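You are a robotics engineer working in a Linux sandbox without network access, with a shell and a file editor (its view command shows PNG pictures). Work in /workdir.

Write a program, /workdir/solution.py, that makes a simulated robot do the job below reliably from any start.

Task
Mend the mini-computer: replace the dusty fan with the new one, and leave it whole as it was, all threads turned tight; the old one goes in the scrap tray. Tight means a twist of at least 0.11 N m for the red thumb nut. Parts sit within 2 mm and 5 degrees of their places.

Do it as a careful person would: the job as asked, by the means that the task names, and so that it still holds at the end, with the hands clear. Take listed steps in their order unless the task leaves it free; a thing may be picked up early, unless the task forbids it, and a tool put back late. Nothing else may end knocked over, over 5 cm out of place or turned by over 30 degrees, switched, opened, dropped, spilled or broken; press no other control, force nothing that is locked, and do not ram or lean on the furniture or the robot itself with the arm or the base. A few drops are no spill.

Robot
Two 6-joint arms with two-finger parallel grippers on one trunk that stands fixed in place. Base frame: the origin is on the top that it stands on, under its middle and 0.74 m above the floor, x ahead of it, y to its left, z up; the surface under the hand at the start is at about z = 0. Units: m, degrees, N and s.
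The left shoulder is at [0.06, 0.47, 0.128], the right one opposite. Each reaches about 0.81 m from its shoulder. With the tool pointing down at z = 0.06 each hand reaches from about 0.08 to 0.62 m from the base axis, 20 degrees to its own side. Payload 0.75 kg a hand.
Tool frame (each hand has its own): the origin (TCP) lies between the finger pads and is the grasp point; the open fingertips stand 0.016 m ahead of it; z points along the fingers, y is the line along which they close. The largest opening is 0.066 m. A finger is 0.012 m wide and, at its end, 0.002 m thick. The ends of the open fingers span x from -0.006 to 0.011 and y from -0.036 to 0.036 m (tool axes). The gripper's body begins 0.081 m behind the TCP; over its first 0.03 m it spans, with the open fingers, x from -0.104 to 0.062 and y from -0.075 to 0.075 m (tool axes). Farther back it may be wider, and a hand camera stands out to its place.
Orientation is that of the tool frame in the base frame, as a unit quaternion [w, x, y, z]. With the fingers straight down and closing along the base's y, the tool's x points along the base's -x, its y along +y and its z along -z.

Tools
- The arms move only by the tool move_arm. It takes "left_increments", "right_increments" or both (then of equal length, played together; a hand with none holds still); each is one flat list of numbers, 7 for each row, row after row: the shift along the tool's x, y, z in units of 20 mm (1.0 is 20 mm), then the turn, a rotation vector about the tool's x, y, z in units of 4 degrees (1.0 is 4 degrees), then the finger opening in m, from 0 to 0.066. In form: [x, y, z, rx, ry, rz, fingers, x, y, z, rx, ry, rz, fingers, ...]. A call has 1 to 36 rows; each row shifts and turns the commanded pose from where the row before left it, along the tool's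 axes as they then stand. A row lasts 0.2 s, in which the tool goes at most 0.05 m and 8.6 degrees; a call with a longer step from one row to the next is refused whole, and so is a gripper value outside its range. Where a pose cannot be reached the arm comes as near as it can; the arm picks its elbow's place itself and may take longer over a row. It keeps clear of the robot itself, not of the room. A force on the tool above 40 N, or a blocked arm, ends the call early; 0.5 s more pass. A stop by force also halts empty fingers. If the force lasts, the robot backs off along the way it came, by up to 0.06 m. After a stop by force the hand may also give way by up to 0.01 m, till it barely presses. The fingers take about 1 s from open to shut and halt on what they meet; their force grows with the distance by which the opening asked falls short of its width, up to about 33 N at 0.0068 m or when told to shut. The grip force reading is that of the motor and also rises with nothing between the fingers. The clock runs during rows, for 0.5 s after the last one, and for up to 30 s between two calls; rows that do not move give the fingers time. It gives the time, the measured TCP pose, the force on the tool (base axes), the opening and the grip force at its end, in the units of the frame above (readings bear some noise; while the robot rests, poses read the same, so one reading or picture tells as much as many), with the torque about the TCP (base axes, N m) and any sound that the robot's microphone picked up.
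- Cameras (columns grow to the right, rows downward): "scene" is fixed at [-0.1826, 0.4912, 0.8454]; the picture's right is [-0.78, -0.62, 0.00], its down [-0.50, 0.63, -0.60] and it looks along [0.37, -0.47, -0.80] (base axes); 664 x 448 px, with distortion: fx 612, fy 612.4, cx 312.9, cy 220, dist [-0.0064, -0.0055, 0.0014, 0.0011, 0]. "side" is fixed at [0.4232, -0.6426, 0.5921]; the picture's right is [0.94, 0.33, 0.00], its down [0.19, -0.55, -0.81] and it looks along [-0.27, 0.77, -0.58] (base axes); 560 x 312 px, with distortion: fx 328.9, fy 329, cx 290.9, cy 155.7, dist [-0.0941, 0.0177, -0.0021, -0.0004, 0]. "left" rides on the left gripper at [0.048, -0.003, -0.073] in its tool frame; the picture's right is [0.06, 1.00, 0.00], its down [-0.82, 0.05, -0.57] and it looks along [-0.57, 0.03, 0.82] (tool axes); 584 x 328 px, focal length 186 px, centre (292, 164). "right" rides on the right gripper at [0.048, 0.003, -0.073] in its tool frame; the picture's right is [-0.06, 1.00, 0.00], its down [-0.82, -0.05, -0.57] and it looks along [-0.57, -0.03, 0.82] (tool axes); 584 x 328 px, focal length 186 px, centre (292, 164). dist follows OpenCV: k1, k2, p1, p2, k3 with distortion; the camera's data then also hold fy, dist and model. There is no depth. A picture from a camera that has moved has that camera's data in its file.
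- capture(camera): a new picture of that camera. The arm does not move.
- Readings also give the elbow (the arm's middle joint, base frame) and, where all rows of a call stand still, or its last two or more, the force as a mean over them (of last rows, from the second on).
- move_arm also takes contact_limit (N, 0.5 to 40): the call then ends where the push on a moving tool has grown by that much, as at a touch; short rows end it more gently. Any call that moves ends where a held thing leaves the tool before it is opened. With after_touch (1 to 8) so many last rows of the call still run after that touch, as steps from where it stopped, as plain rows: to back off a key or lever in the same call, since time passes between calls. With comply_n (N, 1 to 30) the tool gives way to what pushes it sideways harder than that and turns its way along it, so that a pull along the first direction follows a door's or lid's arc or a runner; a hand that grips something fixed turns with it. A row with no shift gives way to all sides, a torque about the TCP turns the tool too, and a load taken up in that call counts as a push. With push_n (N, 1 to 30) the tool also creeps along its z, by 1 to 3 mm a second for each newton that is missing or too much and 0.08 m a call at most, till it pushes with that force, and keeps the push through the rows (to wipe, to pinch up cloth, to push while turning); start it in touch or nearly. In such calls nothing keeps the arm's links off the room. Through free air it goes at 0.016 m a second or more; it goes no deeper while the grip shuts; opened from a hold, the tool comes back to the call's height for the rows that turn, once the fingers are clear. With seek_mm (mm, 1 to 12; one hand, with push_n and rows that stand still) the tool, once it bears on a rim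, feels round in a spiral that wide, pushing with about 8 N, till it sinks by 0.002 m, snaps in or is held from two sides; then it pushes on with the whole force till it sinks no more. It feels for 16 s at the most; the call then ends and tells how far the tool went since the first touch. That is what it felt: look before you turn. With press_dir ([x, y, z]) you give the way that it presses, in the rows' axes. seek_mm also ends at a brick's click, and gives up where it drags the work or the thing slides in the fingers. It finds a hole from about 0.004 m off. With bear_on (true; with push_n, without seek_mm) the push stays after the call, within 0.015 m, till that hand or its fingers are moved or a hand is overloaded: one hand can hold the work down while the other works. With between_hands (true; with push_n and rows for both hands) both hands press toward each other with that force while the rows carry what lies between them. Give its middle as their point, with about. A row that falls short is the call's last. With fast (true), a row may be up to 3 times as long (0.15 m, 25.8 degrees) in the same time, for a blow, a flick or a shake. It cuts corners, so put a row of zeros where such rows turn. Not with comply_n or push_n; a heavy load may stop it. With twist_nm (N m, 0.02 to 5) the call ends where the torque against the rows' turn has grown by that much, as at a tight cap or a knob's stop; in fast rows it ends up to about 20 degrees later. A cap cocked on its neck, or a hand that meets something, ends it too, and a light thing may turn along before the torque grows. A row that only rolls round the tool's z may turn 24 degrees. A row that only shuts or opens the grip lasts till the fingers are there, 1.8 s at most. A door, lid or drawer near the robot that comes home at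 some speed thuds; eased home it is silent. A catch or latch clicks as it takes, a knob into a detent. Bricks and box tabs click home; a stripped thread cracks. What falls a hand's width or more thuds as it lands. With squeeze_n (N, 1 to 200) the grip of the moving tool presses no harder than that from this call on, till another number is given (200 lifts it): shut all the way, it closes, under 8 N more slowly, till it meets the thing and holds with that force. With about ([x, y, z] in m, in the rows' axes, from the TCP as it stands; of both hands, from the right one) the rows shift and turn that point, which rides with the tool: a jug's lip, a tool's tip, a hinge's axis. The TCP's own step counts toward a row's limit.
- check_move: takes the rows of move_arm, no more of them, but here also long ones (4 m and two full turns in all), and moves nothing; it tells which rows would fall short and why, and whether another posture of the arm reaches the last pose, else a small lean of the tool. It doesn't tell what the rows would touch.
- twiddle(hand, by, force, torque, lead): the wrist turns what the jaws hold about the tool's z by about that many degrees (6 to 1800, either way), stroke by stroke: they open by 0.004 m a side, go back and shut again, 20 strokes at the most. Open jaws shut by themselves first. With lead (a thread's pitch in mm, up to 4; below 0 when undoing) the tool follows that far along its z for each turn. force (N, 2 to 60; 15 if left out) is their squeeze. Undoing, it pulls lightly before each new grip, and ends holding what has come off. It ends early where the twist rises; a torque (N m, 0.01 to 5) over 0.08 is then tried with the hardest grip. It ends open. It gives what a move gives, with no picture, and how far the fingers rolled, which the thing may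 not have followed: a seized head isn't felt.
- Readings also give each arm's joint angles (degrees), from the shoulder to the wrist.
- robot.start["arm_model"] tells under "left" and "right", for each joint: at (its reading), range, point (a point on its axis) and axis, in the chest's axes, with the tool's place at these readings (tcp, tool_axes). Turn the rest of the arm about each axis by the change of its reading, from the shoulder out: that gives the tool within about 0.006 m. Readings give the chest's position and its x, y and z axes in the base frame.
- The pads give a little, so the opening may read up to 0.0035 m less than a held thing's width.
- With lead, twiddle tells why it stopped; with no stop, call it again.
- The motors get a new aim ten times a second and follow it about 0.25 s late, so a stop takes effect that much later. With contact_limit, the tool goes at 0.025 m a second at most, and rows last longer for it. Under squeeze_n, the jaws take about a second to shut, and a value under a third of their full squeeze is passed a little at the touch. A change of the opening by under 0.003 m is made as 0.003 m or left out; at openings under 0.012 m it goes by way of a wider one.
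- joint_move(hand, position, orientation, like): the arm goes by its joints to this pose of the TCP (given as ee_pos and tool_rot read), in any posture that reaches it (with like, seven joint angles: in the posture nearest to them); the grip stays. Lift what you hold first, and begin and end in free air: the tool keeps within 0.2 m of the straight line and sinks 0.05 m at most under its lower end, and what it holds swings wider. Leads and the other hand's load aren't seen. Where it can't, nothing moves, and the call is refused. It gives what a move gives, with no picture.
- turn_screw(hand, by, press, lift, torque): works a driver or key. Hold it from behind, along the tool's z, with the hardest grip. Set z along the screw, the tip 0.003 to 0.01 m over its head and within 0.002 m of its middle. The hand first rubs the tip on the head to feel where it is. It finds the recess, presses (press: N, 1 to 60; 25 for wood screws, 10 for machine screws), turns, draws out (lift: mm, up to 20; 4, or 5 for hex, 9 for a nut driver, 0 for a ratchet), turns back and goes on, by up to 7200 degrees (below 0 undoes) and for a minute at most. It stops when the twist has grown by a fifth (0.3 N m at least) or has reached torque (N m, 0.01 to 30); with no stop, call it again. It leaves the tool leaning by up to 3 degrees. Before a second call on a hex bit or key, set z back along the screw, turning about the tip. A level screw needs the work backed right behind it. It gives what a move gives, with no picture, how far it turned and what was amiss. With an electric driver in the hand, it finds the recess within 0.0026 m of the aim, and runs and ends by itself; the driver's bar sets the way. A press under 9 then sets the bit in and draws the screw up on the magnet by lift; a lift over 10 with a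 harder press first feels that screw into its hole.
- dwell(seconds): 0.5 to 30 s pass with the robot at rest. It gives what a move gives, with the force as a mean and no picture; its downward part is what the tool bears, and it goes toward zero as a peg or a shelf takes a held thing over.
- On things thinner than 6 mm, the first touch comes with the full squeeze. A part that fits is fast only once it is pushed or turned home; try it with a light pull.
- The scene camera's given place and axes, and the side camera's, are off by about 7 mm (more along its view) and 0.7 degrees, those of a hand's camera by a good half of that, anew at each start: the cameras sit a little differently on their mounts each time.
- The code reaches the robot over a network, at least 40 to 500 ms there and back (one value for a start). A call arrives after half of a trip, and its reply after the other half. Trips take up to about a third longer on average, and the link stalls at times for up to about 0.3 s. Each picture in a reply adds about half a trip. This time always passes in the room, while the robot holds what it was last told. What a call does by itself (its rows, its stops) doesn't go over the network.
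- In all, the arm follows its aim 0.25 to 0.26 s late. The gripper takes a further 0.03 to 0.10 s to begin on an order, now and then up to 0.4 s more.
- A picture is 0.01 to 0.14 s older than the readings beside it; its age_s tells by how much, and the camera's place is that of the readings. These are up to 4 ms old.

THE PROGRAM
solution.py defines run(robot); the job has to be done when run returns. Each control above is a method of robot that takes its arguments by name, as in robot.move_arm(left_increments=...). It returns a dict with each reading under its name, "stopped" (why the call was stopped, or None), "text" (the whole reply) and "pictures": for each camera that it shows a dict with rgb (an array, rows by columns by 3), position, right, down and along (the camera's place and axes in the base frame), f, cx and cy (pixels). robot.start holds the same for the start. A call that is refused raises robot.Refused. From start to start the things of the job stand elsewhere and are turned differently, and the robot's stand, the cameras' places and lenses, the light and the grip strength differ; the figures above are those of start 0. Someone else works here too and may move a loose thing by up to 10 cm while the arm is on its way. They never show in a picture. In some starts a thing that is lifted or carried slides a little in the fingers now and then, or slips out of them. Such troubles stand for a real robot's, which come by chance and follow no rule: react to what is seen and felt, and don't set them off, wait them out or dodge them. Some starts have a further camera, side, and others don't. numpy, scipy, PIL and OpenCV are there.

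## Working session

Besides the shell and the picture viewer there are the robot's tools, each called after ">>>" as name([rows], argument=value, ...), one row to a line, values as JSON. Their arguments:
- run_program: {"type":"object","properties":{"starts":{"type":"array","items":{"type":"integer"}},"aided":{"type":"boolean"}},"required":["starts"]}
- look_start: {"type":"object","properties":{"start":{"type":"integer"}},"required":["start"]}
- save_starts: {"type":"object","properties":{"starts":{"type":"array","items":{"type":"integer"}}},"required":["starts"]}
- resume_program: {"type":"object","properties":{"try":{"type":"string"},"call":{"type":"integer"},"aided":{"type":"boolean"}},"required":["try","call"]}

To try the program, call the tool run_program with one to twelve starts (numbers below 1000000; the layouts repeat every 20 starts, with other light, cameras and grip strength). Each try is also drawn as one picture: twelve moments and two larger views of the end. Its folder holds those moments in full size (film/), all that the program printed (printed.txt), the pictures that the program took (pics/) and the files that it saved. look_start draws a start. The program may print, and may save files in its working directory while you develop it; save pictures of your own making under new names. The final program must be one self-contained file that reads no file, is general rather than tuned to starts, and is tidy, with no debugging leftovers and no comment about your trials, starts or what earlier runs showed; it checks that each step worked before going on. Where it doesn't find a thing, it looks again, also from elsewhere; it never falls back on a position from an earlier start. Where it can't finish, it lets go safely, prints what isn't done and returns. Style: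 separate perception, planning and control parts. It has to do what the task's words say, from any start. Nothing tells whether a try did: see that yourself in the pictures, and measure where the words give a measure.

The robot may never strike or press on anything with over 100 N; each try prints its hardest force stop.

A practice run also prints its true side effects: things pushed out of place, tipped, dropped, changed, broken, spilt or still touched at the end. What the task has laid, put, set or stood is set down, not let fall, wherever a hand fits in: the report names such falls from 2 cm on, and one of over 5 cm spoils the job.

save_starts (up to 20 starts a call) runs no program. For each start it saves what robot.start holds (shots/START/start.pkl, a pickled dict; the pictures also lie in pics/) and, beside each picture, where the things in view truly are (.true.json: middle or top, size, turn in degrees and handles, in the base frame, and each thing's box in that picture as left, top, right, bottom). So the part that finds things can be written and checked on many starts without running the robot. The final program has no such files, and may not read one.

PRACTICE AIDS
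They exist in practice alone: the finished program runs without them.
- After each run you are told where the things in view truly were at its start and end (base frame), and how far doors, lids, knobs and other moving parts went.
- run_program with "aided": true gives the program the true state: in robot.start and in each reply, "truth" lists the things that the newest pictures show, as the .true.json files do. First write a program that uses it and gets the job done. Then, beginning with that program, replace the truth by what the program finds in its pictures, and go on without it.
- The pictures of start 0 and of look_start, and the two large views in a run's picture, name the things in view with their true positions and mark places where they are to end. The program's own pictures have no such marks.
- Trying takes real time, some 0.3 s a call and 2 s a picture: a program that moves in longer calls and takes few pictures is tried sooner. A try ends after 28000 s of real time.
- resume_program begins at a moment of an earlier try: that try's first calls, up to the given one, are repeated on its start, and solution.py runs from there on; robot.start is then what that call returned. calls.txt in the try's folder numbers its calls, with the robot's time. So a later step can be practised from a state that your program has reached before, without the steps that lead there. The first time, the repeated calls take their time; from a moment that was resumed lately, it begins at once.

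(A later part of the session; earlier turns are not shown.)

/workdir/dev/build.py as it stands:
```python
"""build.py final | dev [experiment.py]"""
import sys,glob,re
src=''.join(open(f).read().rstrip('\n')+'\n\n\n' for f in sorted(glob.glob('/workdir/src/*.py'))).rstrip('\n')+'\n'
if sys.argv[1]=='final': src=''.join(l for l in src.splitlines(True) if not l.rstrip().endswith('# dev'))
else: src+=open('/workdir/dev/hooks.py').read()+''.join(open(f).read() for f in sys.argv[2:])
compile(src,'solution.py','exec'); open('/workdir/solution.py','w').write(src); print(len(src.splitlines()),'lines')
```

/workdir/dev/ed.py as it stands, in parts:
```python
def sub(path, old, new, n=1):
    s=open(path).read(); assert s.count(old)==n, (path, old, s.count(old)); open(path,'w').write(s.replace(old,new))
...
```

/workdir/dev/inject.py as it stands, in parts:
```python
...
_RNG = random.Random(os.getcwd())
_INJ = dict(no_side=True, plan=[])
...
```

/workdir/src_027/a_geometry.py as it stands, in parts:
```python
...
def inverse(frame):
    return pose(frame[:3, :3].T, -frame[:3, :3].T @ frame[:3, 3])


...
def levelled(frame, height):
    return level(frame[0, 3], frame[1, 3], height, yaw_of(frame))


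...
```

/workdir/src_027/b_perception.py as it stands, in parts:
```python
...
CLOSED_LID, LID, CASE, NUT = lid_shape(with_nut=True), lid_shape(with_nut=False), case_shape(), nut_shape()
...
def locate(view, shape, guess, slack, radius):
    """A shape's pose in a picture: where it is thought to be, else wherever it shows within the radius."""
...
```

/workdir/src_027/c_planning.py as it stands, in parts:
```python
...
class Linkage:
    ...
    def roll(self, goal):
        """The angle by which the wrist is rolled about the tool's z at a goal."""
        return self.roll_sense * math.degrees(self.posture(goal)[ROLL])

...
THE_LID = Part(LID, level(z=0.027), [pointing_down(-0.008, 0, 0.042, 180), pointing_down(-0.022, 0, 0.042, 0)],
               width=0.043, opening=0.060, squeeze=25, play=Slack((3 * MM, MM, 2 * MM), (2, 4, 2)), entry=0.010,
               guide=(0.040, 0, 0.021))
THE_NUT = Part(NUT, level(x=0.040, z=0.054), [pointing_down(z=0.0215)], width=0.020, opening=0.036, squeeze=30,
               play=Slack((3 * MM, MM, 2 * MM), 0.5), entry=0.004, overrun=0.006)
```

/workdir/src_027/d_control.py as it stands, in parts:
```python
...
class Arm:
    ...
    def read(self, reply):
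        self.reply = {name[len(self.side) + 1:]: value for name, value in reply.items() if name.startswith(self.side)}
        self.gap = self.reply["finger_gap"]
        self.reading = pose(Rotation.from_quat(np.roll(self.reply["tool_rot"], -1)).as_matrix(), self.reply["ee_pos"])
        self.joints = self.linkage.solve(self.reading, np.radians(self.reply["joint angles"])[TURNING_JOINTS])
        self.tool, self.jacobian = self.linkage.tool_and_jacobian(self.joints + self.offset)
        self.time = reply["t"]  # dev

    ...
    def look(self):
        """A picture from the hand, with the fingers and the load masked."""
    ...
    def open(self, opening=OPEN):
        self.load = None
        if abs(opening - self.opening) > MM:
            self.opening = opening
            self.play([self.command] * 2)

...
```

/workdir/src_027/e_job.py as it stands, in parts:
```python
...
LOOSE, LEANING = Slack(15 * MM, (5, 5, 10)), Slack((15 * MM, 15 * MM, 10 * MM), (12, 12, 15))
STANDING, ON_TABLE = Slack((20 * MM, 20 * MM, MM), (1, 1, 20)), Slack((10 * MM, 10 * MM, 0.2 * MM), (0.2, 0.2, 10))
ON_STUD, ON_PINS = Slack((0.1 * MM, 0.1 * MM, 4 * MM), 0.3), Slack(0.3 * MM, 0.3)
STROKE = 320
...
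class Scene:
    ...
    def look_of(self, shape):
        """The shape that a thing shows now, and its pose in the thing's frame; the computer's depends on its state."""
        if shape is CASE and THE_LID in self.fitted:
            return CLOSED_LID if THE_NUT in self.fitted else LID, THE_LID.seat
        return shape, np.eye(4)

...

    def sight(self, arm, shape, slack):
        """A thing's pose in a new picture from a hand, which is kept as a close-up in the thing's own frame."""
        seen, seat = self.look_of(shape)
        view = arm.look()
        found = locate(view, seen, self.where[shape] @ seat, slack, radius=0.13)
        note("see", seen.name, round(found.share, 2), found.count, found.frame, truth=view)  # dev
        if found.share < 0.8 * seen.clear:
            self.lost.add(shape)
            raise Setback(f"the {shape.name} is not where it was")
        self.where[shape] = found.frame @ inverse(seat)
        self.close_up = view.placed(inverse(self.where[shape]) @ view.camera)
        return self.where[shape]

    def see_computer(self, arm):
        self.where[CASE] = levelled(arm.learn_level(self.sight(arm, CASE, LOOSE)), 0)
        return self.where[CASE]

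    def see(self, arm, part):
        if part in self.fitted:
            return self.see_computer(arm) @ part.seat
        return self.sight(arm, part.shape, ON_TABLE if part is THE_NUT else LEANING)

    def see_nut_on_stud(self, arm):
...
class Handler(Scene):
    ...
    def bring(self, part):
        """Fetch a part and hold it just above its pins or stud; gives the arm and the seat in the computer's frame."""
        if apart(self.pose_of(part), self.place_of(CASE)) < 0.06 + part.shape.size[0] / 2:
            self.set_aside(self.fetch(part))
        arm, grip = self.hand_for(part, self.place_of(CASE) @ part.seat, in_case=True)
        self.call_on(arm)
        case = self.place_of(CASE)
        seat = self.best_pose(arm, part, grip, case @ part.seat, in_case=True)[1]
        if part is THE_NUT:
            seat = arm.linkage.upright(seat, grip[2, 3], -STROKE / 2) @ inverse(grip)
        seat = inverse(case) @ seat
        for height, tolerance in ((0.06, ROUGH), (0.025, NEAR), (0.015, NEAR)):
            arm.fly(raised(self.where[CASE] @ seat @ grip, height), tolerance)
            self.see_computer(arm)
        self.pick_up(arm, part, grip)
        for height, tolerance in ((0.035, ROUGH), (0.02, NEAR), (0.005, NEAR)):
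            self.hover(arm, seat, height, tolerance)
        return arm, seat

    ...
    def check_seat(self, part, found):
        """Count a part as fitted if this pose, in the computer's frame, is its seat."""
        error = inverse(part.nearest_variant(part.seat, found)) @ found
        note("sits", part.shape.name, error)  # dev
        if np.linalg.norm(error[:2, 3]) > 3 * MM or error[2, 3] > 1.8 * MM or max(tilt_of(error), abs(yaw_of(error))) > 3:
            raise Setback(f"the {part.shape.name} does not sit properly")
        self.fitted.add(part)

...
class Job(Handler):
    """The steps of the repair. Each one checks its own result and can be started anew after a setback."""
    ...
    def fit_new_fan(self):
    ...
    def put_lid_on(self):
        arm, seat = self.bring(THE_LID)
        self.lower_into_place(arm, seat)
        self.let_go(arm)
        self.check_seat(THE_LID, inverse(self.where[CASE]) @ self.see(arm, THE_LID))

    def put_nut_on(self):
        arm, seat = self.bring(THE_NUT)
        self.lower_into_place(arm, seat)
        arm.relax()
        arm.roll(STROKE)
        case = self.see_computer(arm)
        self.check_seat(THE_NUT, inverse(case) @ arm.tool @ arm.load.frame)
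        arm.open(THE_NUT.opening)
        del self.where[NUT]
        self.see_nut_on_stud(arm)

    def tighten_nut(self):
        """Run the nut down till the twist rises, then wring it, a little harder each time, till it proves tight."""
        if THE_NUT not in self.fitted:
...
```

View /workdir/pics/z.png

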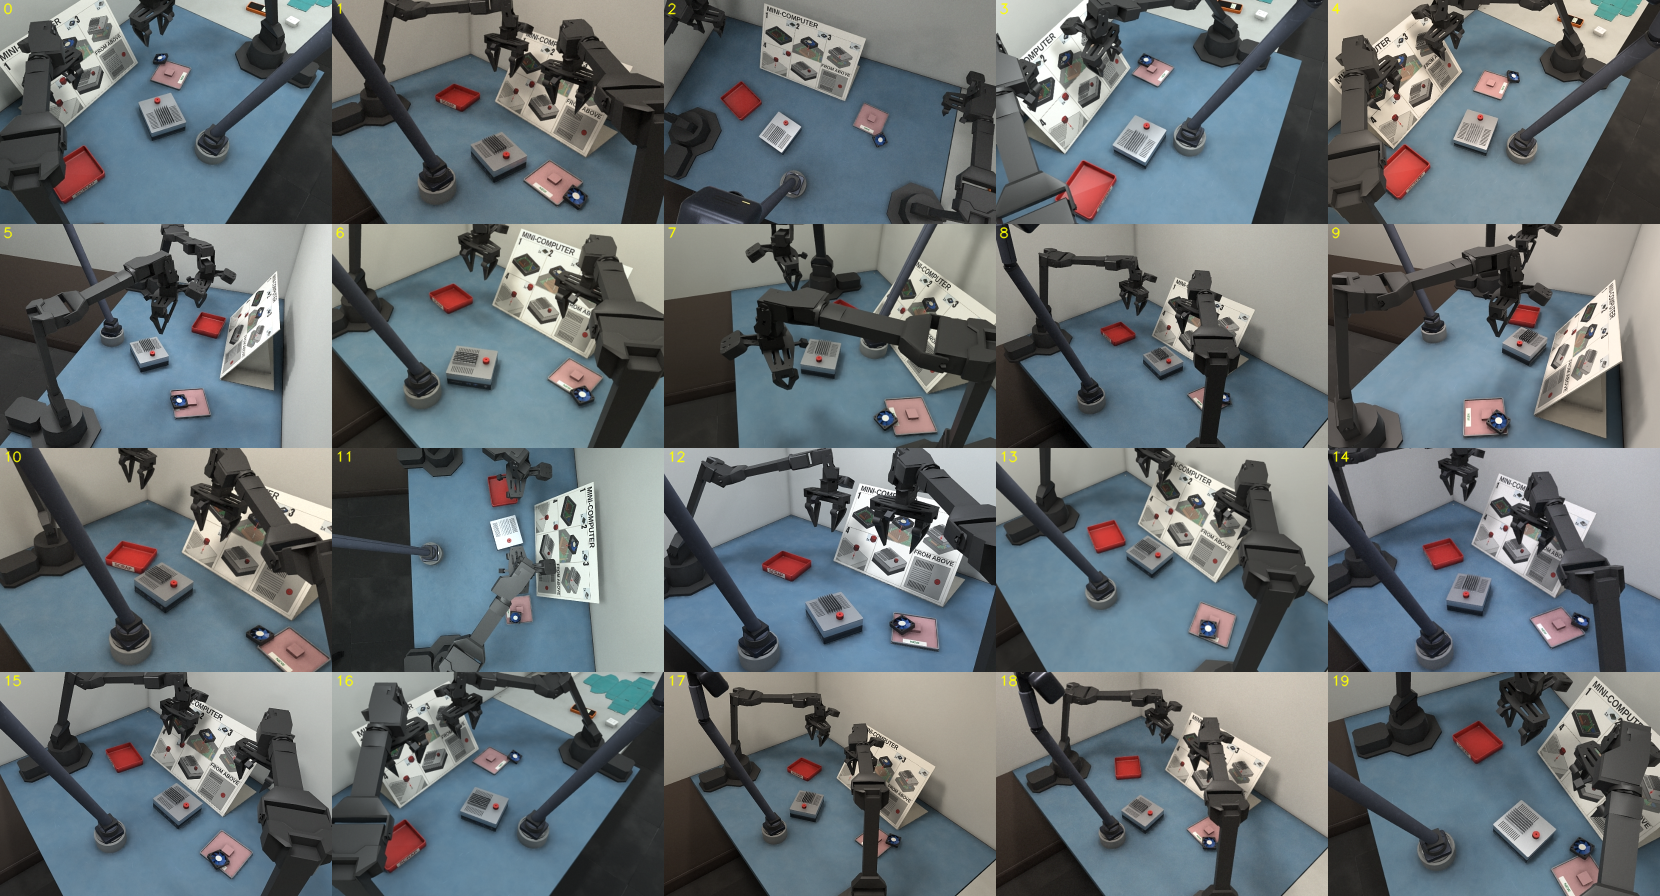

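```bash
cd /workdir && cat dev/ed.py && python3 - <<'EOF'
exec(open('/workdir/dev/ed.py').read())
sub(E,'''    def sight(self, arm, shape, slack):
        """A thing's pose in a new picture from a hand, which is kept as a close-up in the thing's own frame."""
        seen, seat = self.look_of(shape)
        view = arm.look()
        found = locate(view, seen, self.where[shape] @ seat, slack, radius=0.13)
''','''    def sight(self, arm, shape, slack, heights=()):
        """A thing's pose in a new picture from a hand, which is kept as a close-up in the thing's own frame.

        If heights are given, the thing stands level at one of them.
        """
        seen, seat = self.look_of(shape)
        view = arm.look()
        guesses = [levelled(self.where[shape], height) for height in heights] or [self.where[shape] @ seat]
        found = functools.reduce(better, (locate(view, seen, guess, slack, radius=0.13) for guess in guesses))
''')
sub(E,'''        return self.sight(arm, part.shape, ON_TABLE if part is THE_NUT else LEANING)
''','''        if part is THE_NUT:
            return self.sight(arm, NUT, UPRIGHT, heights=(0, THE_LID.seat[2, 3] + LID.top))
        return self.sight(arm, part.shape, LEANING)
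''')
sub(E,'STANDING, ON_TABLE =','STANDING, UPRIGHT =')
sub(E,'''        arm.roll(STROKE)
        case = self.see_computer(arm)
        self.check_seat(THE_NUT, inverse(case) @ arm.tool @ arm.load.frame)
        arm.open(THE_NUT.opening)
''','''        arm.roll(STROKE)
        try:
            nut = inverse(self.see_computer(arm)) @ arm.tool @ arm.load.frame
            self.check_seat(THE_NUT, levelled(nut, nut[2, 3]))
        except Setback:
            arm.roll(-STROKE)
            raise
        arm.open(THE_NUT.opening)
''')
EOF
cat > dev/x41.py <<'EOF'


_d = lambda: _RNG.choice([0.015, 0.04, 0.07, 0.10, 0.15, 0.2, 0.28])
_INJ['plan'] = [['dusty fan', _d()], ['new fan', _d()], ['lid', _d() + 0.05]]
_steps = Job.steps
def _fit(self): 
    _INJ['plan'][:] = [p for p in _INJ['plan'] if p[0] != 'dusty fan']; Job.fit_new_fan(self)
def _lid(self): 
    _INJ['plan'][:] = [p for p in _INJ['plan'] if p[0] == 'lid']; Job.put_lid_on(self)
_fit.__name__, _lid.__name__ = 'fit_new_fan', 'put_lid_on'
Job.steps = lambda self: _steps(self)[:5] + [_fit.__get__(self), _lid.__get__(self)]
EOF
python3 dev/build.py dev dev/inject.py dev/x41.py
```

```text
def sub(path, old, new, n=1):
    s=open(path).read(); assert s.count(old)==n, (path, old, s.count(old)); open(path,'w').write(s.replace(old,new))
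def between(path, first, last, new):
    s=open(path).read(); assert s.count(first)==1,(first,s.count(first)); i=s.index(first); j=s.index(last,i) if last else len(s); open(path,'w').write(s[:i]+new+s[j:])
A,B,C,D,E=['/workdir/src/%s.py'%n for n in ('a_geometry','b_perception','c_planning','d_control','e_job')]
1695 lines
```

>>> run_program(starts=[47,48,56,41,42,43,45,46,49,51,53,57], aided=true)

```text
start 47: the program ran to its end; ended at 585 s after 346 calls; force stops 0; side effects: none; picture: runs/029_start47/film.png
truly, at the start (base frame, m): mini-computer middle [0.203, 0.014, 0.029], turned 61.0 degrees; new fan middle [0.093, 0.287, 0.013], turned 104.0 degrees; finned lid middle [0.203, 0.014, 0.046], turned 61.0 degrees; red thumb nut middle [0.223, 0.049, 0.058], turned 61.0 degrees; scrap top [0.04, -0.24, 0.004], turned 116.0 degrees; scrap tray middle [0.04, -0.24, 0.014], turned 116.0 degrees; new parts tray middle [0.017, 0.291, 0.008], turned 78.0 degrees
truly, at the end (base frame, m): mini-computer middle [0.203, 0.014, 0.029], turned 62.0 degrees; new fan middle [0.196, 0.0, 0.029], turned -28.0 degrees; finned lid middle [0.204, 0.014, 0.046], turned 62.0 degrees; red thumb nut middle [0.12, 0.162, 0.008], turned 82.0 degrees; dusty fan middle [0.04, -0.245, 0.01], turned 26.0 degrees; scrap top [0.04, -0.24, 0.004], turned 116.0 degrees; scrap tray middle [0.04, -0.24, 0.014], turned 116.0 degrees; new parts tray middle [0.017, 0.291, 0.008], turned 78.0 degrees; mini-computer leaflet middle [-0.169, 0.024, 0.133], turned 91.0 degrees
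injected drop dusty fan [189.   4.  94.]
scrap_old_fan: injected drop
injected drop new fan [ 90. 284.  48.]
fit_new_fan: injected drop
injected drop lid [193.   5.  98.]
put_lid_on: injected drop
Done: the new fan is in, the lid is on, the thumb nut is tight and the dusty fan is in the scrap tray.

start 48: the program ran to its end; ended at 600 s after 361 calls; force stops 0; side effects: none; picture: runs/029_start48/film.png
truly, at the start (base frame, m): mini-computer middle [0.338, -0.018, 0.029], turned -98.0 degrees; new fan middle [0.37, -0.308, 0.019], turned 130.0 degrees; finned lid middle [0.338, -0.018, 0.046], turned -98.0 degrees; red thumb nut middle [0.332, -0.058, 0.058], turned -98.0 degrees; scrap top [0.337, 0.298, 0.004], turned -96.0 degrees; new parts tray middle [0.339, -0.27, 0.008], turned -102.0 degrees; mini-computer leaflet middle [0.559, -0.021, 0.133], turned -89.0 degrees; scrap tray middle [0.337, 0.298, 0.014], turned -96.0 degrees
truly, at the end (base frame, m): mini-computer middle [0.337, -0.019, 0.029], turned -99.0 degrees; new fan middle [0.34, -0.002, 0.029], turned 81.0 degrees; finned lid middle [0.337, -0.019, 0.046], turned -99.0 degrees; red thumb nut middle [0.204, 0.058, 0.008], turned -55.0 degrees; dusty fan middle [0.333, 0.299, 0.01], turned -6.0 degrees; scrap top [0.337, 0.298, 0.004], turned -96.0 degrees; mini-computer leaflet middle [0.559, -0.021, 0.133], turned -89.0 degrees; scrap tray middle [0.337, 0.298, 0.014], turned -96.0 degrees; new parts tray middle [0.339, -0.27, 0.008], turned -102.0 degrees
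injected drop dusty fan [335.   3.  89.]
scrap_old_fan: injected drop
injected drop new fan [ 362. -301.   82.]
fit_new_fan: injected drop
injected drop lid [300. -24. 125.]
put_lid_on: injected drop
Done: the new fan is in, the lid is on, the thumb nut is tight and the dusty fan is in the scrap tray.

start 56: the program ran to its end; ended at 566 s after 321 calls; force stops 0; side effects: none; picture: runs/029_start56/film.png
truly, at the start (base frame, m): mini-computer middle [0.176, 0.037, 0.029], turned -163.0 degrees; new fan middle [0.267, -0.252, 0.014], turned 10.0 degrees; finned lid middle [0.176, 0.037, 0.046], turned -163.0 degrees; red thumb nut middle [0.138, 0.025, 0.058], turned -163.0 degrees; scrap top [0.295, 0.319, 0.004], turned -95.0 degrees; scrap tray middle [0.295, 0.319, 0.014], turned -95.0 degrees; mini-computer leaflet middle [0.512, 0.014, 0.133], turned -89.0 degrees; new parts tray middle [0.33, -0.181, 0.008], turned -87.0 degrees
truly, at the end (base frame, m): mini-computer middle [0.176, 0.036, 0.029], turned -162.0 degrees; new fan middle [0.191, 0.042, 0.029], turned -72.0 degrees; finned lid middle [0.176, 0.036, 0.046], turned -162.0 degrees; red thumb nut middle [0.276, -0.065, 0.008], turned -144.0 degrees; dusty fan middle [0.286, 0.319, 0.01], turned -4.0 degrees; scrap top [0.295, 0.319, 0.004], turned -95.0 degrees; scrap tray middle [0.295, 0.319, 0.014], turned -95.0 degrees; new parts tray middle [0.33, -0.181, 0.008], turned -87.0 degrees; mini-computer leaflet middle [0.512, 0.014, 0.133], turned -89.0 degrees
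injected drop dusty fan [241. 165. 122.]
scrap_old_fan: injected drop
injected drop new fan [ 257. -248.   77.]
fit_new_fan: injected drop
injected drop lid [ 139. -159.  116.]
put_lid_on: injected drop
Done: the new fan is in, the lid is on, the thumb nut is tight and the dusty fan is in the scrap tray.

start 41: the program ran to its end; ended at 720 s after 396 calls; force stops 0; side effects: none; picture: runs/029_start41/film.png
truly, at the start (base frame, m): mini-computer middle [0.196, -0.032, 0.029], turned -100.0 degrees; new fan middle [0.25, -0.27, 0.012], turned 97.0 degrees; finned lid middle [0.196, -0.032, 0.046], turned -100.0 degrees; red thumb nut middle [0.189, -0.072, 0.058], turned -100.0 degrees; scrap top [0.32, 0.33, 0.004], turned -77.0 degrees; new parts tray middle [0.255, -0.195, 0.008], turned -90.0 degrees; mini-computer leaflet middle [0.511, 0.006, 0.133], turned -91.0 degrees; scrap tray middle [0.32, 0.33, 0.014], turned -77.0 degrees
truly, at the end (base frame, m): mini-computer middle [0.195, -0.033, 0.029], turned -100.0 degrees; new fan middle [0.198, -0.017, 0.029], turned 170.0 degrees; finned lid middle [0.195, -0.033, 0.046], turned -100.0 degrees; red thumb nut middle [0.362, -0.323, 0.008], turned 30.0 degrees; dusty fan middle [0.311, 0.331, 0.01], turned 13.0 degrees; scrap top [0.32, 0.33, 0.004], turned -77.0 degrees; new parts tray middle [0.255, -0.195, 0.008], turned -90.0 degrees; scrap tray middle [0.32, 0.33, 0.014], turned -77.0 degrees; mini-computer leaflet middle [0.511, 0.006, 0.133], turned -91.0 degrees
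take_lid_off: the right arm stopped short: stopped in row 10 (right hand): the held thing left the tool; the commanded pose is now the measured one
injected drop dusty fan [185. -27.  58.]
scrap_old_fan: injected drop
fit_new_fan: the new fan is not where it was
injected drop new fan [ 250. -281.   76.]
fit_new_fan: injected drop
put_lid_on: the right arm stopped short: stopped in row 7 (right hand): the held thing left the tool; the commanded pose is now the measured one
injected drop lid [ 109. -172.   89.]
put_lid_on: injected drop
Done: the new fan is in, the lid is on, the thumb nut is tight and the dusty fan is in the scrap tray.

start 42: the program ran to its end; ended at 623 s after 343 calls; force stops 0; side effects: none; picture: runs/029_start42/film.png
truly, at the start (base frame, m): mini-computer middle [0.171, 0.123, 0.029], turned -15.0 degrees; new fan middle [0.285, -0.268, 0.013], turned -44.0 degrees; finned lid middle [0.171, 0.123, 0.046], turned -15.0 degrees; red thumb nut middle [0.209, 0.113, 0.058], turned -15.0 degrees; scrap top [0.251, 0.344, 0.004], turned -116.0 degrees; scrap tray middle [0.251, 0.344, 0.014], turned -116.0 degrees; new parts tray middle [0.36, -0.211, 0.008], turned -97.0 degrees; mini-computer leaflet middle [0.514, 0.124, 0.133], turned -93.0 degrees; mended phone middle [0.218, -0.75, 0.008], turned -84.0 degrees
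truly, at the end (base frame, m): mini-computer middle [0.171, 0.124, 0.029], turned -15.0 degrees; new fan middle [0.155, 0.128, 0.029], turned -15.0 degrees; finned lid middle [0.171, 0.123, 0.046], turned -15.0 degrees; red thumb nut middle [0.318, -0.02, 0.008], turned 107.0 degrees; dusty fan middle [0.243, 0.349, 0.01], turned -26.0 degrees; scrap top [0.251, 0.344, 0.004], turned -116.0 degrees; scrap tray middle [0.251, 0.344, 0.014], turned -116.0 degrees; new parts tray middle [0.36, -0.211, 0.008], turned -97.0 degrees; mini-computer leaflet middle [0.514, 0.124, 0.133], turned -93.0 degrees; mended phone middle [0.218, -0.75, 0.008], turned -84.0 degrees
injected drop dusty fan [157. 129.  95.]
scrap_old_fan: injected drop
injected drop new fan [199. -64.  55.]
fit_new_fan: injected drop
injected drop lid [-16. 198. 115.]
put_lid_on: injected drop
Done: the new fan is in, the lid is on, the thumb nut is tight and the dusty fan is in the scrap tray.

start 43: the program ran to its end; ended at 462 s after 254 calls; force stops 0; side effects: none; picture: runs/029_start43/film.png
truly, at the start (base frame, m): mini-computer middle [0.133, 0.079, 0.029], turned -93.0 degrees; new fan middle [0.29, -0.259, 0.015], turned 89.0 degrees; finned lid middle [0.133, 0.079, 0.046], turned -93.0 degrees; red thumb nut middle [0.131, 0.039, 0.058], turned -93.0 degrees; scrap top [0.198, 0.283, 0.004], turned -90.0 degrees; mini-computer leaflet middle [0.425, 0.005, 0.133], turned -90.0 degrees; new parts tray middle [0.244, -0.23, 0.008], turned -96.0 degrees; scrap tray middle [0.198, 0.283, 0.014], turned -90.0 degrees
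truly, at the end (base frame, m): mini-computer middle [0.133, 0.079, 0.029], turned -93.0 degrees; new fan middle [0.193, -0.082, 0.006], turned 113.0 degrees; finned lid middle [0.395, 0.331, 0.019], turned -81.0 degrees; red thumb nut middle [0.122, -0.079, 0.008], turned -67.0 degrees; dusty fan middle [0.188, 0.287, 0.01], turned -90.0 degrees; scrap top [0.197, 0.283, 0.004], turned -90.0 degrees; new parts tray middle [0.244, -0.23, 0.008], turned -96.0 degrees; mini-computer leaflet middle [0.425, 0.005, 0.133], turned -90.0 degrees; scrap tray middle [0.197, 0.283, 0.014], turned -90.0 degrees; mended phone middle [0.118, -0.75, 0.008], turned -84.0 degrees
injected drop dusty fan [199. 226. 138.]
scrap_old_fan: injected drop
injected drop new fan [173. -57. 102.]
fit_new_fan: injected drop
fit_new_fan: something is in the way of the left arm
fit_new_fan: the left arm cannot reach there
fit_new_fan: the left arm cannot reach there
fit_new_fan: the left arm cannot reach there
Not done: fit new fan, put lid on

start 45: the program ran to its end; ended at 614 s after 369 calls; force stops 0; side effects: none; picture: runs/029_start45/film.png
truly, at the start (base frame, m): mini-computer middle [0.19, -0.066, 0.029], turned -50.0 degrees; new fan middle [0.365, -0.25, 0.014], turned 122.0 degrees; finned lid middle [0.19, -0.066, 0.046], turned -50.0 degrees; red thumb nut middle [0.216, -0.096, 0.058], turned -50.0 degrees; scrap top [0.374, 0.223, 0.004], turned -96.0 degrees; mini-computer leaflet middle [0.563, 0.124, 0.133], turned -87.0 degrees; scrap tray middle [0.374, 0.223, 0.014], turned -96.0 degrees; new parts tray middle [0.399, -0.236, 0.008], turned -66.0 degrees
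truly, at the end (base frame, m): mini-computer middle [0.189, -0.068, 0.029], turned -52.0 degrees; new fan middle [0.179, -0.056, 0.029], turned -142.0 degrees; finned lid middle [0.517, -0.303, 0.024], turned -58.0 degrees; red thumb nut middle [0.526, -0.201, 0.008], turned 23.0 degrees; dusty fan middle [0.371, 0.224, 0.01], turned 173.0 degrees; scrap top [0.374, 0.223, 0.004], turned -96.0 degrees; new parts tray middle [0.399, -0.236, 0.008], turned -66.0 degrees; scrap tray middle [0.374, 0.223, 0.014], turned -96.0 degrees; mini-computer leaflet middle [0.563, 0.124, 0.133], turned -87.0 degrees; mended phone middle [0.268, -0.8, 0.008], turned -84.0 degrees
injected drop dusty fan [176. -55.  51.]
scrap_old_fan: injected drop
injected drop new fan [ 340. -232.  105.]
fit_new_fan: injected drop
injected drop lid [247. -40. 129.]
put_lid_on: injected drop
put_lid_on: something lies where the lid was to go
put_lid_on: something lies where the lid was to go
put_lid_on: there is no room to put the lid down
put_lid_on: there is no room to put the lid down
Not done: put lid on

start 46: the program ran to its end; ended at 783 s after 380 calls; force stops 0; side effects: none; picture: runs/029_start46/film.png
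truly, at the start (base frame, m): mini-computer middle [0.156, -0.037, 0.029], turned -55.0 degrees; new fan middle [0.305, -0.32, 0.016], turned 66.0 degrees; finned lid middle [0.156, -0.037, 0.046], turned -55.0 degrees; red thumb nut middle [0.178, -0.07, 0.058], turned -55.0 degrees; scrap top [0.352, 0.31, 0.004], turned -96.0 degrees; new parts tray middle [0.354, -0.268, 0.008], turned -88.0 degrees; mini-computer leaflet middle [0.544, -0.036, 0.133], turned -89.0 degrees; scrap tray middle [0.352, 0.31, 0.014], turned -96.0 degrees
truly, at the end (base frame, m): mini-computer middle [0.156, -0.037, 0.029], turned -56.0 degrees; new fan middle [0.147, -0.024, 0.029], turned -56.0 degrees; finned lid middle [0.156, -0.038, 0.046], turned -56.0 degrees; red thumb nut middle [0.236, -0.159, 0.008], turned -79.0 degrees; dusty fan middle [0.349, 0.31, 0.01], turned -6.0 degrees; scrap top [0.352, 0.31, 0.004], turned -96.0 degrees; scrap tray middle [0.352, 0.31, 0.014], turned -96.0 degrees; new parts tray middle [0.354, -0.268, 0.008], turned -88.0 degrees; mini-computer leaflet middle [0.544, -0.036, 0.133], turned -89.0 degrees
injected drop dusty fan [172.   6. 112.]
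scrap_old_fan: injected drop
scrap_old_fan: the left arm stopped short: stopped in row 9 (left hand): the held thing left the tool; the commanded pose is now the measured one
injected drop new fan [ 222. -163.  103.]
fit_new_fan: injected drop
injected drop lid [147. -26. 114.]
put_lid_on: injected drop
Done: the new fan is in, the lid is on, the thumb nut is tight and the dusty fan is in the scrap tray.

start 49: the program ran to its end; ended at 750 s after 457 calls; force stops 1, the hardest at 44 N; side effects: none; picture: runs/029_start49/film.png
truly, at the start (base frame, m): mini-computer middle [0.366, 0.042, 0.029], turned -107.0 degrees; new fan middle [0.38, -0.293, 0.019], turned 75.0 degrees; finned lid middle [0.366, 0.042, 0.046], turned -107.0 degrees; red thumb nut middle [0.355, 0.004, 0.058], turned -107.0 degrees; scrap top [0.309, 0.262, 0.004], turned -88.0 degrees; new parts tray middle [0.335, -0.282, 0.008], turned -65.0 degrees; scrap tray middle [0.309, 0.262, 0.014], turned -88.0 degrees; mini-computer leaflet middle [0.558, -0.017, 0.133], turned -90.0 degrees
truly, at the end (base frame, m): 
injected drop dusty fan [317. 249. 147.]
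scrap_old_fan: injected drop
scrap_old_fan: the dusty fan is not where it was
scrap_old_fan: the left arm stopped short: stopped in row 9 (left hand): the force on the tool passed its limit at 44 N (the readings are from after the stop); the commanded pose is now the measured one
injected drop new fan [235. -16.  98.]
fit_new_fan: injected drop
put_lid_on: the left arm stopped short: stopped in row 9 (left hand): the held thing left the tool; the commanded pose is now the measured one
injected drop lid [348.  61. 125.]
put_lid_on: injected drop
Done: the new fan is in, the lid is on, the thumb nut is tight and the dusty fan is in the scrap tray.

start 51: the program ran to its end; ended at 801 s after 389 calls; force stops 0; side effects: none; picture: runs/029_start51/film.png
truly, at the start (base frame, m): mini-computer middle [0.341, 0.072, 0.029], turned -78.0 degrees; new fan middle [0.357, -0.305, 0.019], turned 80.0 degrees; finned lid middle [0.341, 0.072, 0.046], turned -78.0 degrees; red thumb nut middle [0.349, 0.033, 0.058], turned -78.0 degrees; scrap top [0.34, 0.277, 0.004], turned -85.0 degrees; scrap tray middle [0.34, 0.277, 0.014], turned -85.0 degrees; mini-computer leaflet middle [0.569, -0.016, 0.133], turned -93.0 degrees; new parts tray middle [0.373, -0.275, 0.008], turned -88.0 degrees
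truly, at the end (base frame, m): mini-computer middle [0.339, 0.073, 0.029], turned -79.0 degrees; new fan middle [0.337, 0.088, 0.029], turned 100.0 degrees; finned lid middle [0.339, 0.072, 0.046], turned -79.0 degrees; red thumb nut middle [0.479, 0.415, 0.008], turned -20.0 degrees; dusty fan middle [0.337, 0.278, 0.01], turned 5.0 degrees; scrap top [0.34, 0.276, 0.004], turned -85.0 degrees; scrap tray middle [0.34, 0.276, 0.014], turned -85.0 degrees; mini-computer leaflet middle [0.569, -0.016, 0.133], turned -93.0 degrees; new parts tray middle [0.373, -0.275, 0.008], turned -88.0 degrees
injected drop dusty fan [346. 146. 116.]
scrap_old_fan: injected drop
fit_new_fan: the new fan has moved
injected drop new fan [167. -50.  48.]
fit_new_fan: injected drop
injected drop lid [167. 165. 125.]
put_lid_on: injected drop
Done: the new fan is in, the lid is on, the thumb nut is tight and the dusty fan is in the scrap tray.

start 53: the program ran to its end; ended at 332 s after 173 calls; force stops 0; side effects: pc old fan was dropped, not set down; picture: runs/029_start53/film.png
truly, at the start (base frame, m): mini-computer middle [0.226, 0.022, 0.029], turned -83.0 degrees; new fan middle [0.171, -0.312, 0.019], turned 128.0 degrees; finned lid middle [0.226, 0.022, 0.046], turned -83.0 degrees; red thumb nut middle [0.23, -0.018, 0.058], turned -83.0 degrees; scrap top [0.169, 0.227, 0.004], turned -107.0 degrees; mini-computer leaflet middle [0.422, 0.005, 0.133], turned -88.0 degrees; scrap tray middle [0.169, 0.227, 0.014], turned -107.0 degrees; new parts tray middle [0.203, -0.306, 0.008], turned -65.0 degrees
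truly, at the end (base frame, m): mini-computer middle [0.226, 0.022, 0.029], turned -83.0 degrees; new fan middle [0.171, -0.312, 0.019], turned 128.0 degrees; finned lid middle [-0.087, 0.21, 0.019], turned -55.0 degrees; red thumb nut middle [0.295, 0.394, 0.008], turned -18.0 degrees; dusty fan middle [0.178, 0.109, 0.025], turned 125.0 degrees; scrap top [0.169, 0.227, 0.004], turned -107.0 degrees; new parts tray middle [0.203, -0.306, 0.008], turned -65.0 degrees; scrap tray middle [0.169, 0.227, 0.014], turned -107.0 degrees; mini-computer leaflet middle [0.422, 0.005, 0.133], turned -88.0 degrees
injected drop dusty fan [206. 133. 126.]
scrap_old_fan: injected drop
scrap_old_fan: the dusty fan is not where it was
scrap_old_fan: the dusty fan is not where it was
scrap_old_fan: the dusty fan is not where it was
scrap_old_fan: the dusty fan is not where it was
Not done: scrap old fan, fit new fan, put lid on

start 57: the program ran to its end; ended at 721 s after 411 calls; force stops 0; side effects: none; picture: runs/029_start57/film.png
truly, at the start (base frame, m): mini-computer middle [0.189, 0.041, 0.029], turned -143.0 degrees; new fan middle [0.356, -0.316, 0.016], turned -156.0 degrees; finned lid middle [0.189, 0.041, 0.046], turned -143.0 degrees; red thumb nut middle [0.157, 0.017, 0.058], turned -143.0 degrees; scrap top [0.341, 0.287, 0.004], turned -74.0 degrees; mini-computer leaflet middle [0.523, -0.074, 0.133], turned -92.0 degrees; new parts tray middle [0.305, -0.269, 0.008], turned -85.0 degrees; scrap tray middle [0.341, 0.287, 0.014], turned -74.0 degrees
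truly, at the end (base frame, m): mini-computer middle [0.189, 0.041, 0.029], turned -143.0 degrees; new fan middle [0.202, 0.051, 0.029], turned -143.0 degrees; finned lid middle [0.189, 0.04, 0.046], turned -143.0 degrees; red thumb nut middle [0.289, -0.034, 0.008], turned -141.0 degrees; dusty fan middle [0.337, 0.288, 0.01], turned -74.0 degrees; scrap top [0.341, 0.287, 0.004], turned -74.0 degrees; new parts tray middle [0.305, -0.269, 0.008], turned -85.0 degrees; scrap tray middle [0.341, 0.287, 0.014], turned -74.0 degrees; mini-computer leaflet middle [0.523, -0.074, 0.133], turned -92.0 degrees
injected drop dusty fan [251. 137. 119.]
scrap_old_fan: injected drop
injected drop new fan [ 311. -235.  100.]
fit_new_fan: injected drop
fit_new_fan: the new fan is not where it was
fit_new_fan: the new fan is not where it was
injected drop lid [195.  47.  96.]
put_lid_on: injected drop
put_lid_on: the lid has moved
Done: the new fan is in, the lid is on, the thumb nut is tight and the dusty fan is in the scrap tray.
```

```bash
cd /workdir && awk '/INJECTED DROP new/{f=1} f' runs/029_start43/out.txt | cut -c1-170 | grep -v "sink\|=== setb" | head -50; echo; awk '/INJECTED DROP lid/{f=1} f' runs/029_start45/out.txt | cut -c1-170 | grep -v "=== setb" | head -70
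```

```text
199 363 INJECTED DROP new fan <173.5 -56.6 101.8 y-153.3 t-0.2,-0.0>
200 363 SETBACK injected drop
203 368 r go 1 [173.79 -56.56 130.  ] err [ 0.12  0.08  5.46  0.74 -0.03  0.15] fz [-6.0]  cj [-0.14 -2.22 -0.68  0.27  0.15 -0.11]
203 368 hand for new fan [32.28 33.74] [34.33 12.37]
203 368 detour <140.0 -205.0 0.0 y0.0 t0.0,0.0>
204 372 r go 1 [ 140. -205.  200.] err [ 1.01  1.21 -4.31 -0.73  0.16 -0.38] fz [2.5]  cj [-0.22 -1.36  0.03  0.21  0.01  0.19]
205 374 roll 132.13 -0.01 0.64 66.00
206 377 r go 1 [ 323.98 -417.2   200.  ] err [-1.51  0.31  4.81  0.41 -1.28 -0.33] fz [2.9]  cj [-0.21 -0.87 -0.21  0.07  0.2   0.04]
207 381 l go 1 [148.22  90.33 103.  ] err [-2.69  0.87  2.08 -0.18 -0.07 -0.52] fz [-1.3]  cj [ 0.17 -0.4  -0.51 -0.06  0.23  0.04]
208 381 see computer 0.96 197 <137.8 82.1 -0.5 y-93.8 t-0.2,0.1> v40
209 384 l go 1 [139.1   98.36  68.  ] err [ 0.77 -0.24 -1.11 -0.17  0.    0.86] fz [4.7]  cj [ 0.04 -0.33  0.13  0.06 -0.24  0.25]
210 384 see computer 0.93 169 <137.6 81.9 -0.1 y-93.9 t-0.0,-0.1> v41
211 386 l go 1 [138.5   97.99  58.  ] err [ 0.14  0.52 -0.84  0.08  0.02  0.03] fz [5.8]  cj [ 0.01 -0.29  0.24  0.06 -0.32  0.24]
212 386 see computer 0.89 161 <137.4 82.1 -0.1 y-94.0 t0.1,-0.1> v42
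214 390 l go 1 [138.56  97.45 102.  ] err [ 0.16 -0.73  4.81 -0.22 -0.06 -0.14] fz [-8.1]  cj [ 0.02 -2.08 -1.02  0.05  0.84 -0.1 ]
215 393 l go 1 [174.23 -56.17 132.  ] err [ 0.69  0.53 -0.64 -0.5   0.02  0.08] fz [-5.4]  cj [-0.12 -0.96  0.31  0.06 -0.3   0.2 ]
216 393 see new fan 0.97 129 <208.8 -96.5 0.2 y25.1 t0.7,-0.2> v43
217 398 l go 1 [206.5  -89.34 102.  ] err [ 0.77 -0.32 -0.32 -0.04 -0.03  0.15] fz [-4.4]  cj [-0.17 -0.78  0.03  0.04 -0.25  0.29]
223 408 l go 5 [207.98 -95.    70.13] err [-0.05  0.82 -4.84  0.87  0.07  0.08] fz [3.4, -2.4, -3.5, 4.9, 2.9, -4.0]  cj [-0.08 -1.43  1.13  0.07 -0.73 -0.06]
224 408 see new fan 0.95 129 <208.9 -96.3 0.3 y25.0 t0.4,0.5> v44
225 410 l go 1 [209.29 -96.68  45.25] err [-0.19 -0.94  0.82  0.24  0.24 -0.05] fz [2.7]  cj [-0.19  0.39 -1.84  0.25  0.87 -0.11]
226 410 see new fan 0.85 115 <208.8 -96.6 0.6 y24.9 t0.0,0.6> v45
231 419 l go 5 [208.97 -96.65  20.57] err [ 0.34 -0.08  0.94 -0.45 -0.52  0.13] fz [11.9, 0.1, 8.4, 0.0, -1.1]  cj [-0.03 -0.92  0.21 -0.16 -0.24 -0.  ]
233 422 shut 49.30 15.50 [208.73 -96.77  20.73]
236 428 l go 3 [208.73 -96.77  40.73] err [ 0.07  0.9  -0.4  -0.44 -0.1  -0.06] fz [-1.8, -1.5, -2.6]  cj [-0.1  -0.83 -0.12  0.01 -0.15 -0.02]
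242 440 l go 5 [205.67 -86.22 103.51] err [-0.1   2.24 20.14 -2.37 -0.44  0.1 ] fz [1.7, -0.4, 1.4, -0.1, -0.2, -5.2]  cj [-0.06 -1.8  -3.48  0.11  1.74  0.01]
242 440 SETBACK something is in the way of the left arm
242 440 SETBACK the left arm cannot reach there
242 440 SETBACK the left arm cannot reach there
242 440 SETBACK the left arm cannot reach there
254 462 l go 5 [202.41 -78.44 130.  ] err [-0.64  1.86 17.02 -2.34 -0.58 -0.19] fz [1.0, -2.5, -3.6, 2.3, 1.1, -1.2]  cj [-0.04 -0.78 -2.07 -0.01  1.05 -0.08]
254 462 end; real 347.45

302 505 INJECTED DROP lid <246.7 -40.4 128.9 y122.5 t0.3,-0.7>
303 506 SETBACK injected drop
305 508 hand for lid [ 6.   33.32 33.03 31.24] [ 6.   33.32 33.03 31.24]
306 510 r go 1 [247.22 -40.23 154.  ] err [ 1.13  0.2   6.    0.83 -0.03 -0.13] fz [-4.1]  cj [-0.21 -0.14 -1.1   0.12  0.36  0.1 ]
307 510 see lid 1.00 260 <308.2 -25.9 1.6 y-59.9 t-0.2,-0.2> v60
308 514 r go 1 [303.95 -18.62 102.  ] err [-0.76  0.99  1.02  0.36 -0.3  -0.08] fz [-2.2]  cj [-0.15 -0.34 -0.79  0.03 -0.52 -0.07]
310 516 r go 2 [303.95 -18.62  93.55] err [-1.    0.84  0.54  0.    0.02  0.19] fz [0.9, 1.3]  cj [ 0.16 -0.31 -0.56 -0.03  0.42  0.19]
311 516 see lid 1.00 250 <308.1 -22.7 1.8 y-59.9 t-0.1,0.0> v61
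313 520 r go 2 [304.08 -15.59  68.82] err [ 0.31  0.84  1.74  0.33  0.14 -0.06] fz [4.4, 4.4]  cj [ 0.07 -0.41 -0.02  0.26 -0.28 -0.19]
314 520 see lid 1.00 212 <308.4 -23.1 2.0 y-59.9 t-0.1,0.0> v62
316 524 r go 1 [304.46 -16.04  43.94] err [-0.38 -0.31 -1.3  -0.03  0.01  0.08] fz [4.0]  cj [-0.12 -0.35  0.23  0.26 -0.51 -0.24]
318 526 shut 41.70 22.30 [304.83 -15.44  45.11]
320 530 r go 2 [304.83 -15.44  65.11] err [ 0.15 -0.62 -2.07  1.63 -0.82  0.1 ] fz [-3.9, -3.7]  cj [-0.08 -0.61 -0.82  0.3   0.08  0.02]
321 533 r go 1 [304.68 -14.82 126.41] err [ 0.37  0.52  3.81  0.43 -0.41 -0.15] fz [-9.1]  cj [ 0.09 -3.31 -0.85 -0.19 -0.07  0.24]
322 533 held lid 1.00 93 <8.2 0.0 43.1 y-180.0 t-0.2,0.0>
322 533 spot for lid <360.0 5.0 0.0 y0.0 t0.0,0.0>
323 535 r go 1 [356.05  12.21 126.39] err [-0.05 -2.37  3.39  0.19  0.08 -0.19] fz [-8.0]  cj [-0.3  -1.52  0.76 -0.02 -0.61 -0.2 ]
324 538 r go 1 [356.05  12.21  88.15] err [-3.54 -3.54  1.87  0.85 -0.38  0.15] fz [1.5]  cj [-0.05 -1.72  0.56 -0.18 -0.63  0.29]
325 538 held lid 1.00 93 <8.2 0.0 43.2 y-180.0 t-0.1,0.0>
328 543 r go 3 [356.08  12.21  53.16] err [-0.3  -0.19 -1.32  0.11 -0.17  0.16] fz [-3.4, -6.2, -3.9]  cj [ 0.13 -3.18 -0.57 -0.17 -0.3   0.13]
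329 546 sink [356.97  12.6   55.91] to 31.16 lean 0.39 [-10.9, -16.6, -3.5]
330 547 sink [356.67  11.8   53.61] to 31.16 lean 0.74 [-11.2, -18.6, -4.5]
331 548 sink [356.97  12.01  51.91] to 31.16 lean 0.99 [-10.3, -15.9, -2.1]
331 548 SETBACK something lies where the lid was to go
332 551 r go 1 [356.97  12.01  71.91] err [-0.94 -2.06 -4.61 -0.19  0.14  0.05] fz [-5.8]  cj [ 0.13 -1.43  0.56 -0.04 -0.79  0.05]
332 551 spot for lid <520.0 -315.0 0.0 y0.0 t0.0,0.0>
333 554 r go 1 [357.91  14.07 126.32] err [-2.1   0.85  0.57 -0.24  0.17  0.26] fz [-7.4]  cj [-0.08 -0.71 -0.69  0.15  0.25  0.1 ]
333 554 detour <385.0 -100.0 0.0 y0.0 t0.0,0.0>
334 557 r go 1 [ 385.   -100.    126.32] err [ 1.37 -0.77  3.05  0.04  0.35 -0.21] fz [0.0]  cj [-0.38 -2.77 -0.46  0.13  0.26 -0.11]
335 558 roll -40.00 -0.03 -0.11 41.70
336 561 r go 1 [ 515.97 -307.85  126.32] err [-3.01  0.4  -1.48  0.34 -1.4   0.28] fz [-3.2]  cj [-0.15 -0.69 -0.44  0.   -0.28  0.09]
337 564 r go 1 [ 515.97 -307.85   88.16] err [-2.15  2.05 -4.35 -0.27 -0.09 -0.04] fz [2.7]  cj [ 0.34 -0.76  0.48  0.   -0.62  0.18]
338 564 held lid 0.99 92 <8.2 -0.0 43.2 y-180.0 t-0.1,0.0>
339 566 r go 1 [ 516.01 -307.88   53.25] err [ 0.09  0.88 -2.79 -0.09  0.26 -0.09] fz [5.9]  cj [ 0.23 -0.27  0.28 -0.17 -0.6   0.32]
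340 568 sink [ 516.72 -309.31   53.4 ] to 31.25 lean 0.28 [3.0, -0.3, 5.7]
341 569 sink [ 516.51 -309.79   51.52] to 31.25 lean 0.63 [-6.3, -3.4, 6.0]
342 570 sink [ 516.51 -309.78   51.42] to 31.25 lean 1.09 [5.2, 0.1, 16.4]
342 570 SETBACK something lies where the lid was to go
343 573 r go 1 [ 516.51 -309.78   71.42] err [ 1.23 -0.47  1.93  0.06  0.04  0.2 ] fz [-8.9]  cj [ 0.15 -2.68 -0.97  0.15  0.18 -0.17]
343 573 spot for lid None
343 573 SETBACK there is no room to put the lid down
344 576 r go 1 [ 515.28 -309.32   89.49] err [-1.42 -0.81 -0.26  0.46 -1.38  0.11] fz [-4.3]  cj [ 0.13 -0.43 -0.62 -0.03 -0.05  0.06]
344 576 spot for lid None
344 576 SETBACK there is no room to put the lid down
345 579 r go 1 [ 516.7  -308.51  109.75] err [ 0.74  0.23  2.53  0.48 -1.29  0.06] fz [-5.6]  cj [ 0.12 -0.32 -1.01 -0.01  0.06 -0.01]
345 579 spot for lid None
346 582 sink [ 515.95 -308.94  105.  ] to 15.00 lean 0.17 [-10.8, -4.6, -2.2]
347 583 sink [ 516.28 -308.93  100.03] to 15.00 lean 0.00 [-13.5, -5.1, -4.1]
348 584 sink [ 516.7  -308.43   95.93] to 15.00 lean 0.00 [-15.1, -5.4, -3.8]
349 585 sink [ 516.43 -308.71   90.66] to 15.00 lean 0.00 [-15.7, -5.2, -4.2]
350 586 sink [ 517.03 -308.61   85.86] to 15.00 lean 0.00 [-17.1, -5.3, -5.0]
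351 587 sink [ 517.35 -308.2    84.96] to 15.00 lean 0.34 [-9.0, -3.7, -1.5]
352 588 sink [ 517.46 -308.19   81.08] to 15.00 lean 0.00 [-5.2, -2.6, 0.1]
353 590 sink [ 517.95 -308.19   78.16] to 15.00 lean 0.00 [-3.8, -2.5, 0.6]
354 591 sink [ 517.87 -308.16   71.98] to 15.00 lean 0.00 [-12.1, -4.5, -1.9]
355 592 sink [ 517.77 -308.37   67.87] to 15.00 lean 0.00 [-14.2, -5.2, -2.5]
356 593 sink [ 517.71 -308.25   64.41] to 15.00 lean 0.00 [-13.0, -5.1, -1.4]
357 594 sink [ 517.51 -308.34   61.5 ] to 15.00 lean 0.23 [-7.4, -1.1, 0.5]
358 596 sink [ 518.11 -308.13   57.59] to 15.00 lean 0.00 [-10.9, -3.4, 1.6]
359 597 sink [ 518.33 -308.12   54.31] to 15.00 lean 0.00 [-5.5, -0.7, 2.7]
360 598 sink [ 519.71 -307.92   53.6 ] to 15.00 lean 0.32 [-13.5, -3.2, 2.5]
361 599 sink [ 519.81 -307.92   53.5 ] to 15.00 lean 0.77 [-9.6, -3.0, 8.9]
362 600 sink [ 519.84 -307.81   53.54] to 15.00 lean 1.22 [-13.4, -4.2, 9.1]
365 605 r go 1 [ 519.98 -308.83   83.7 ] err [-2.31 -0.33 -1.84  0.11  0.55  0.26] fz [-7.1]  cj [ 0.17 -2.73 -0.54  0.03  0.11 -0.37]
368 609 r go 1 [ 523.19 -308.39  130.  ] err [-0.79  1.45 -1.36 -0.14  0.27 -0.06] fz [2.0]  cj [ 0.06 -2.52  0.2  -0.04 -0.42 -0.1 ]
369 614 r go 1 [ 323.98 -417.2   200.  ] err [ 0.27  0.94 -5.29  0.05  1.01  0.08] fz [3.7]  cj [ 0.06 -1.69  0.46  0.08 -0.01  0.22]
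369 614 end; real 472.24
```

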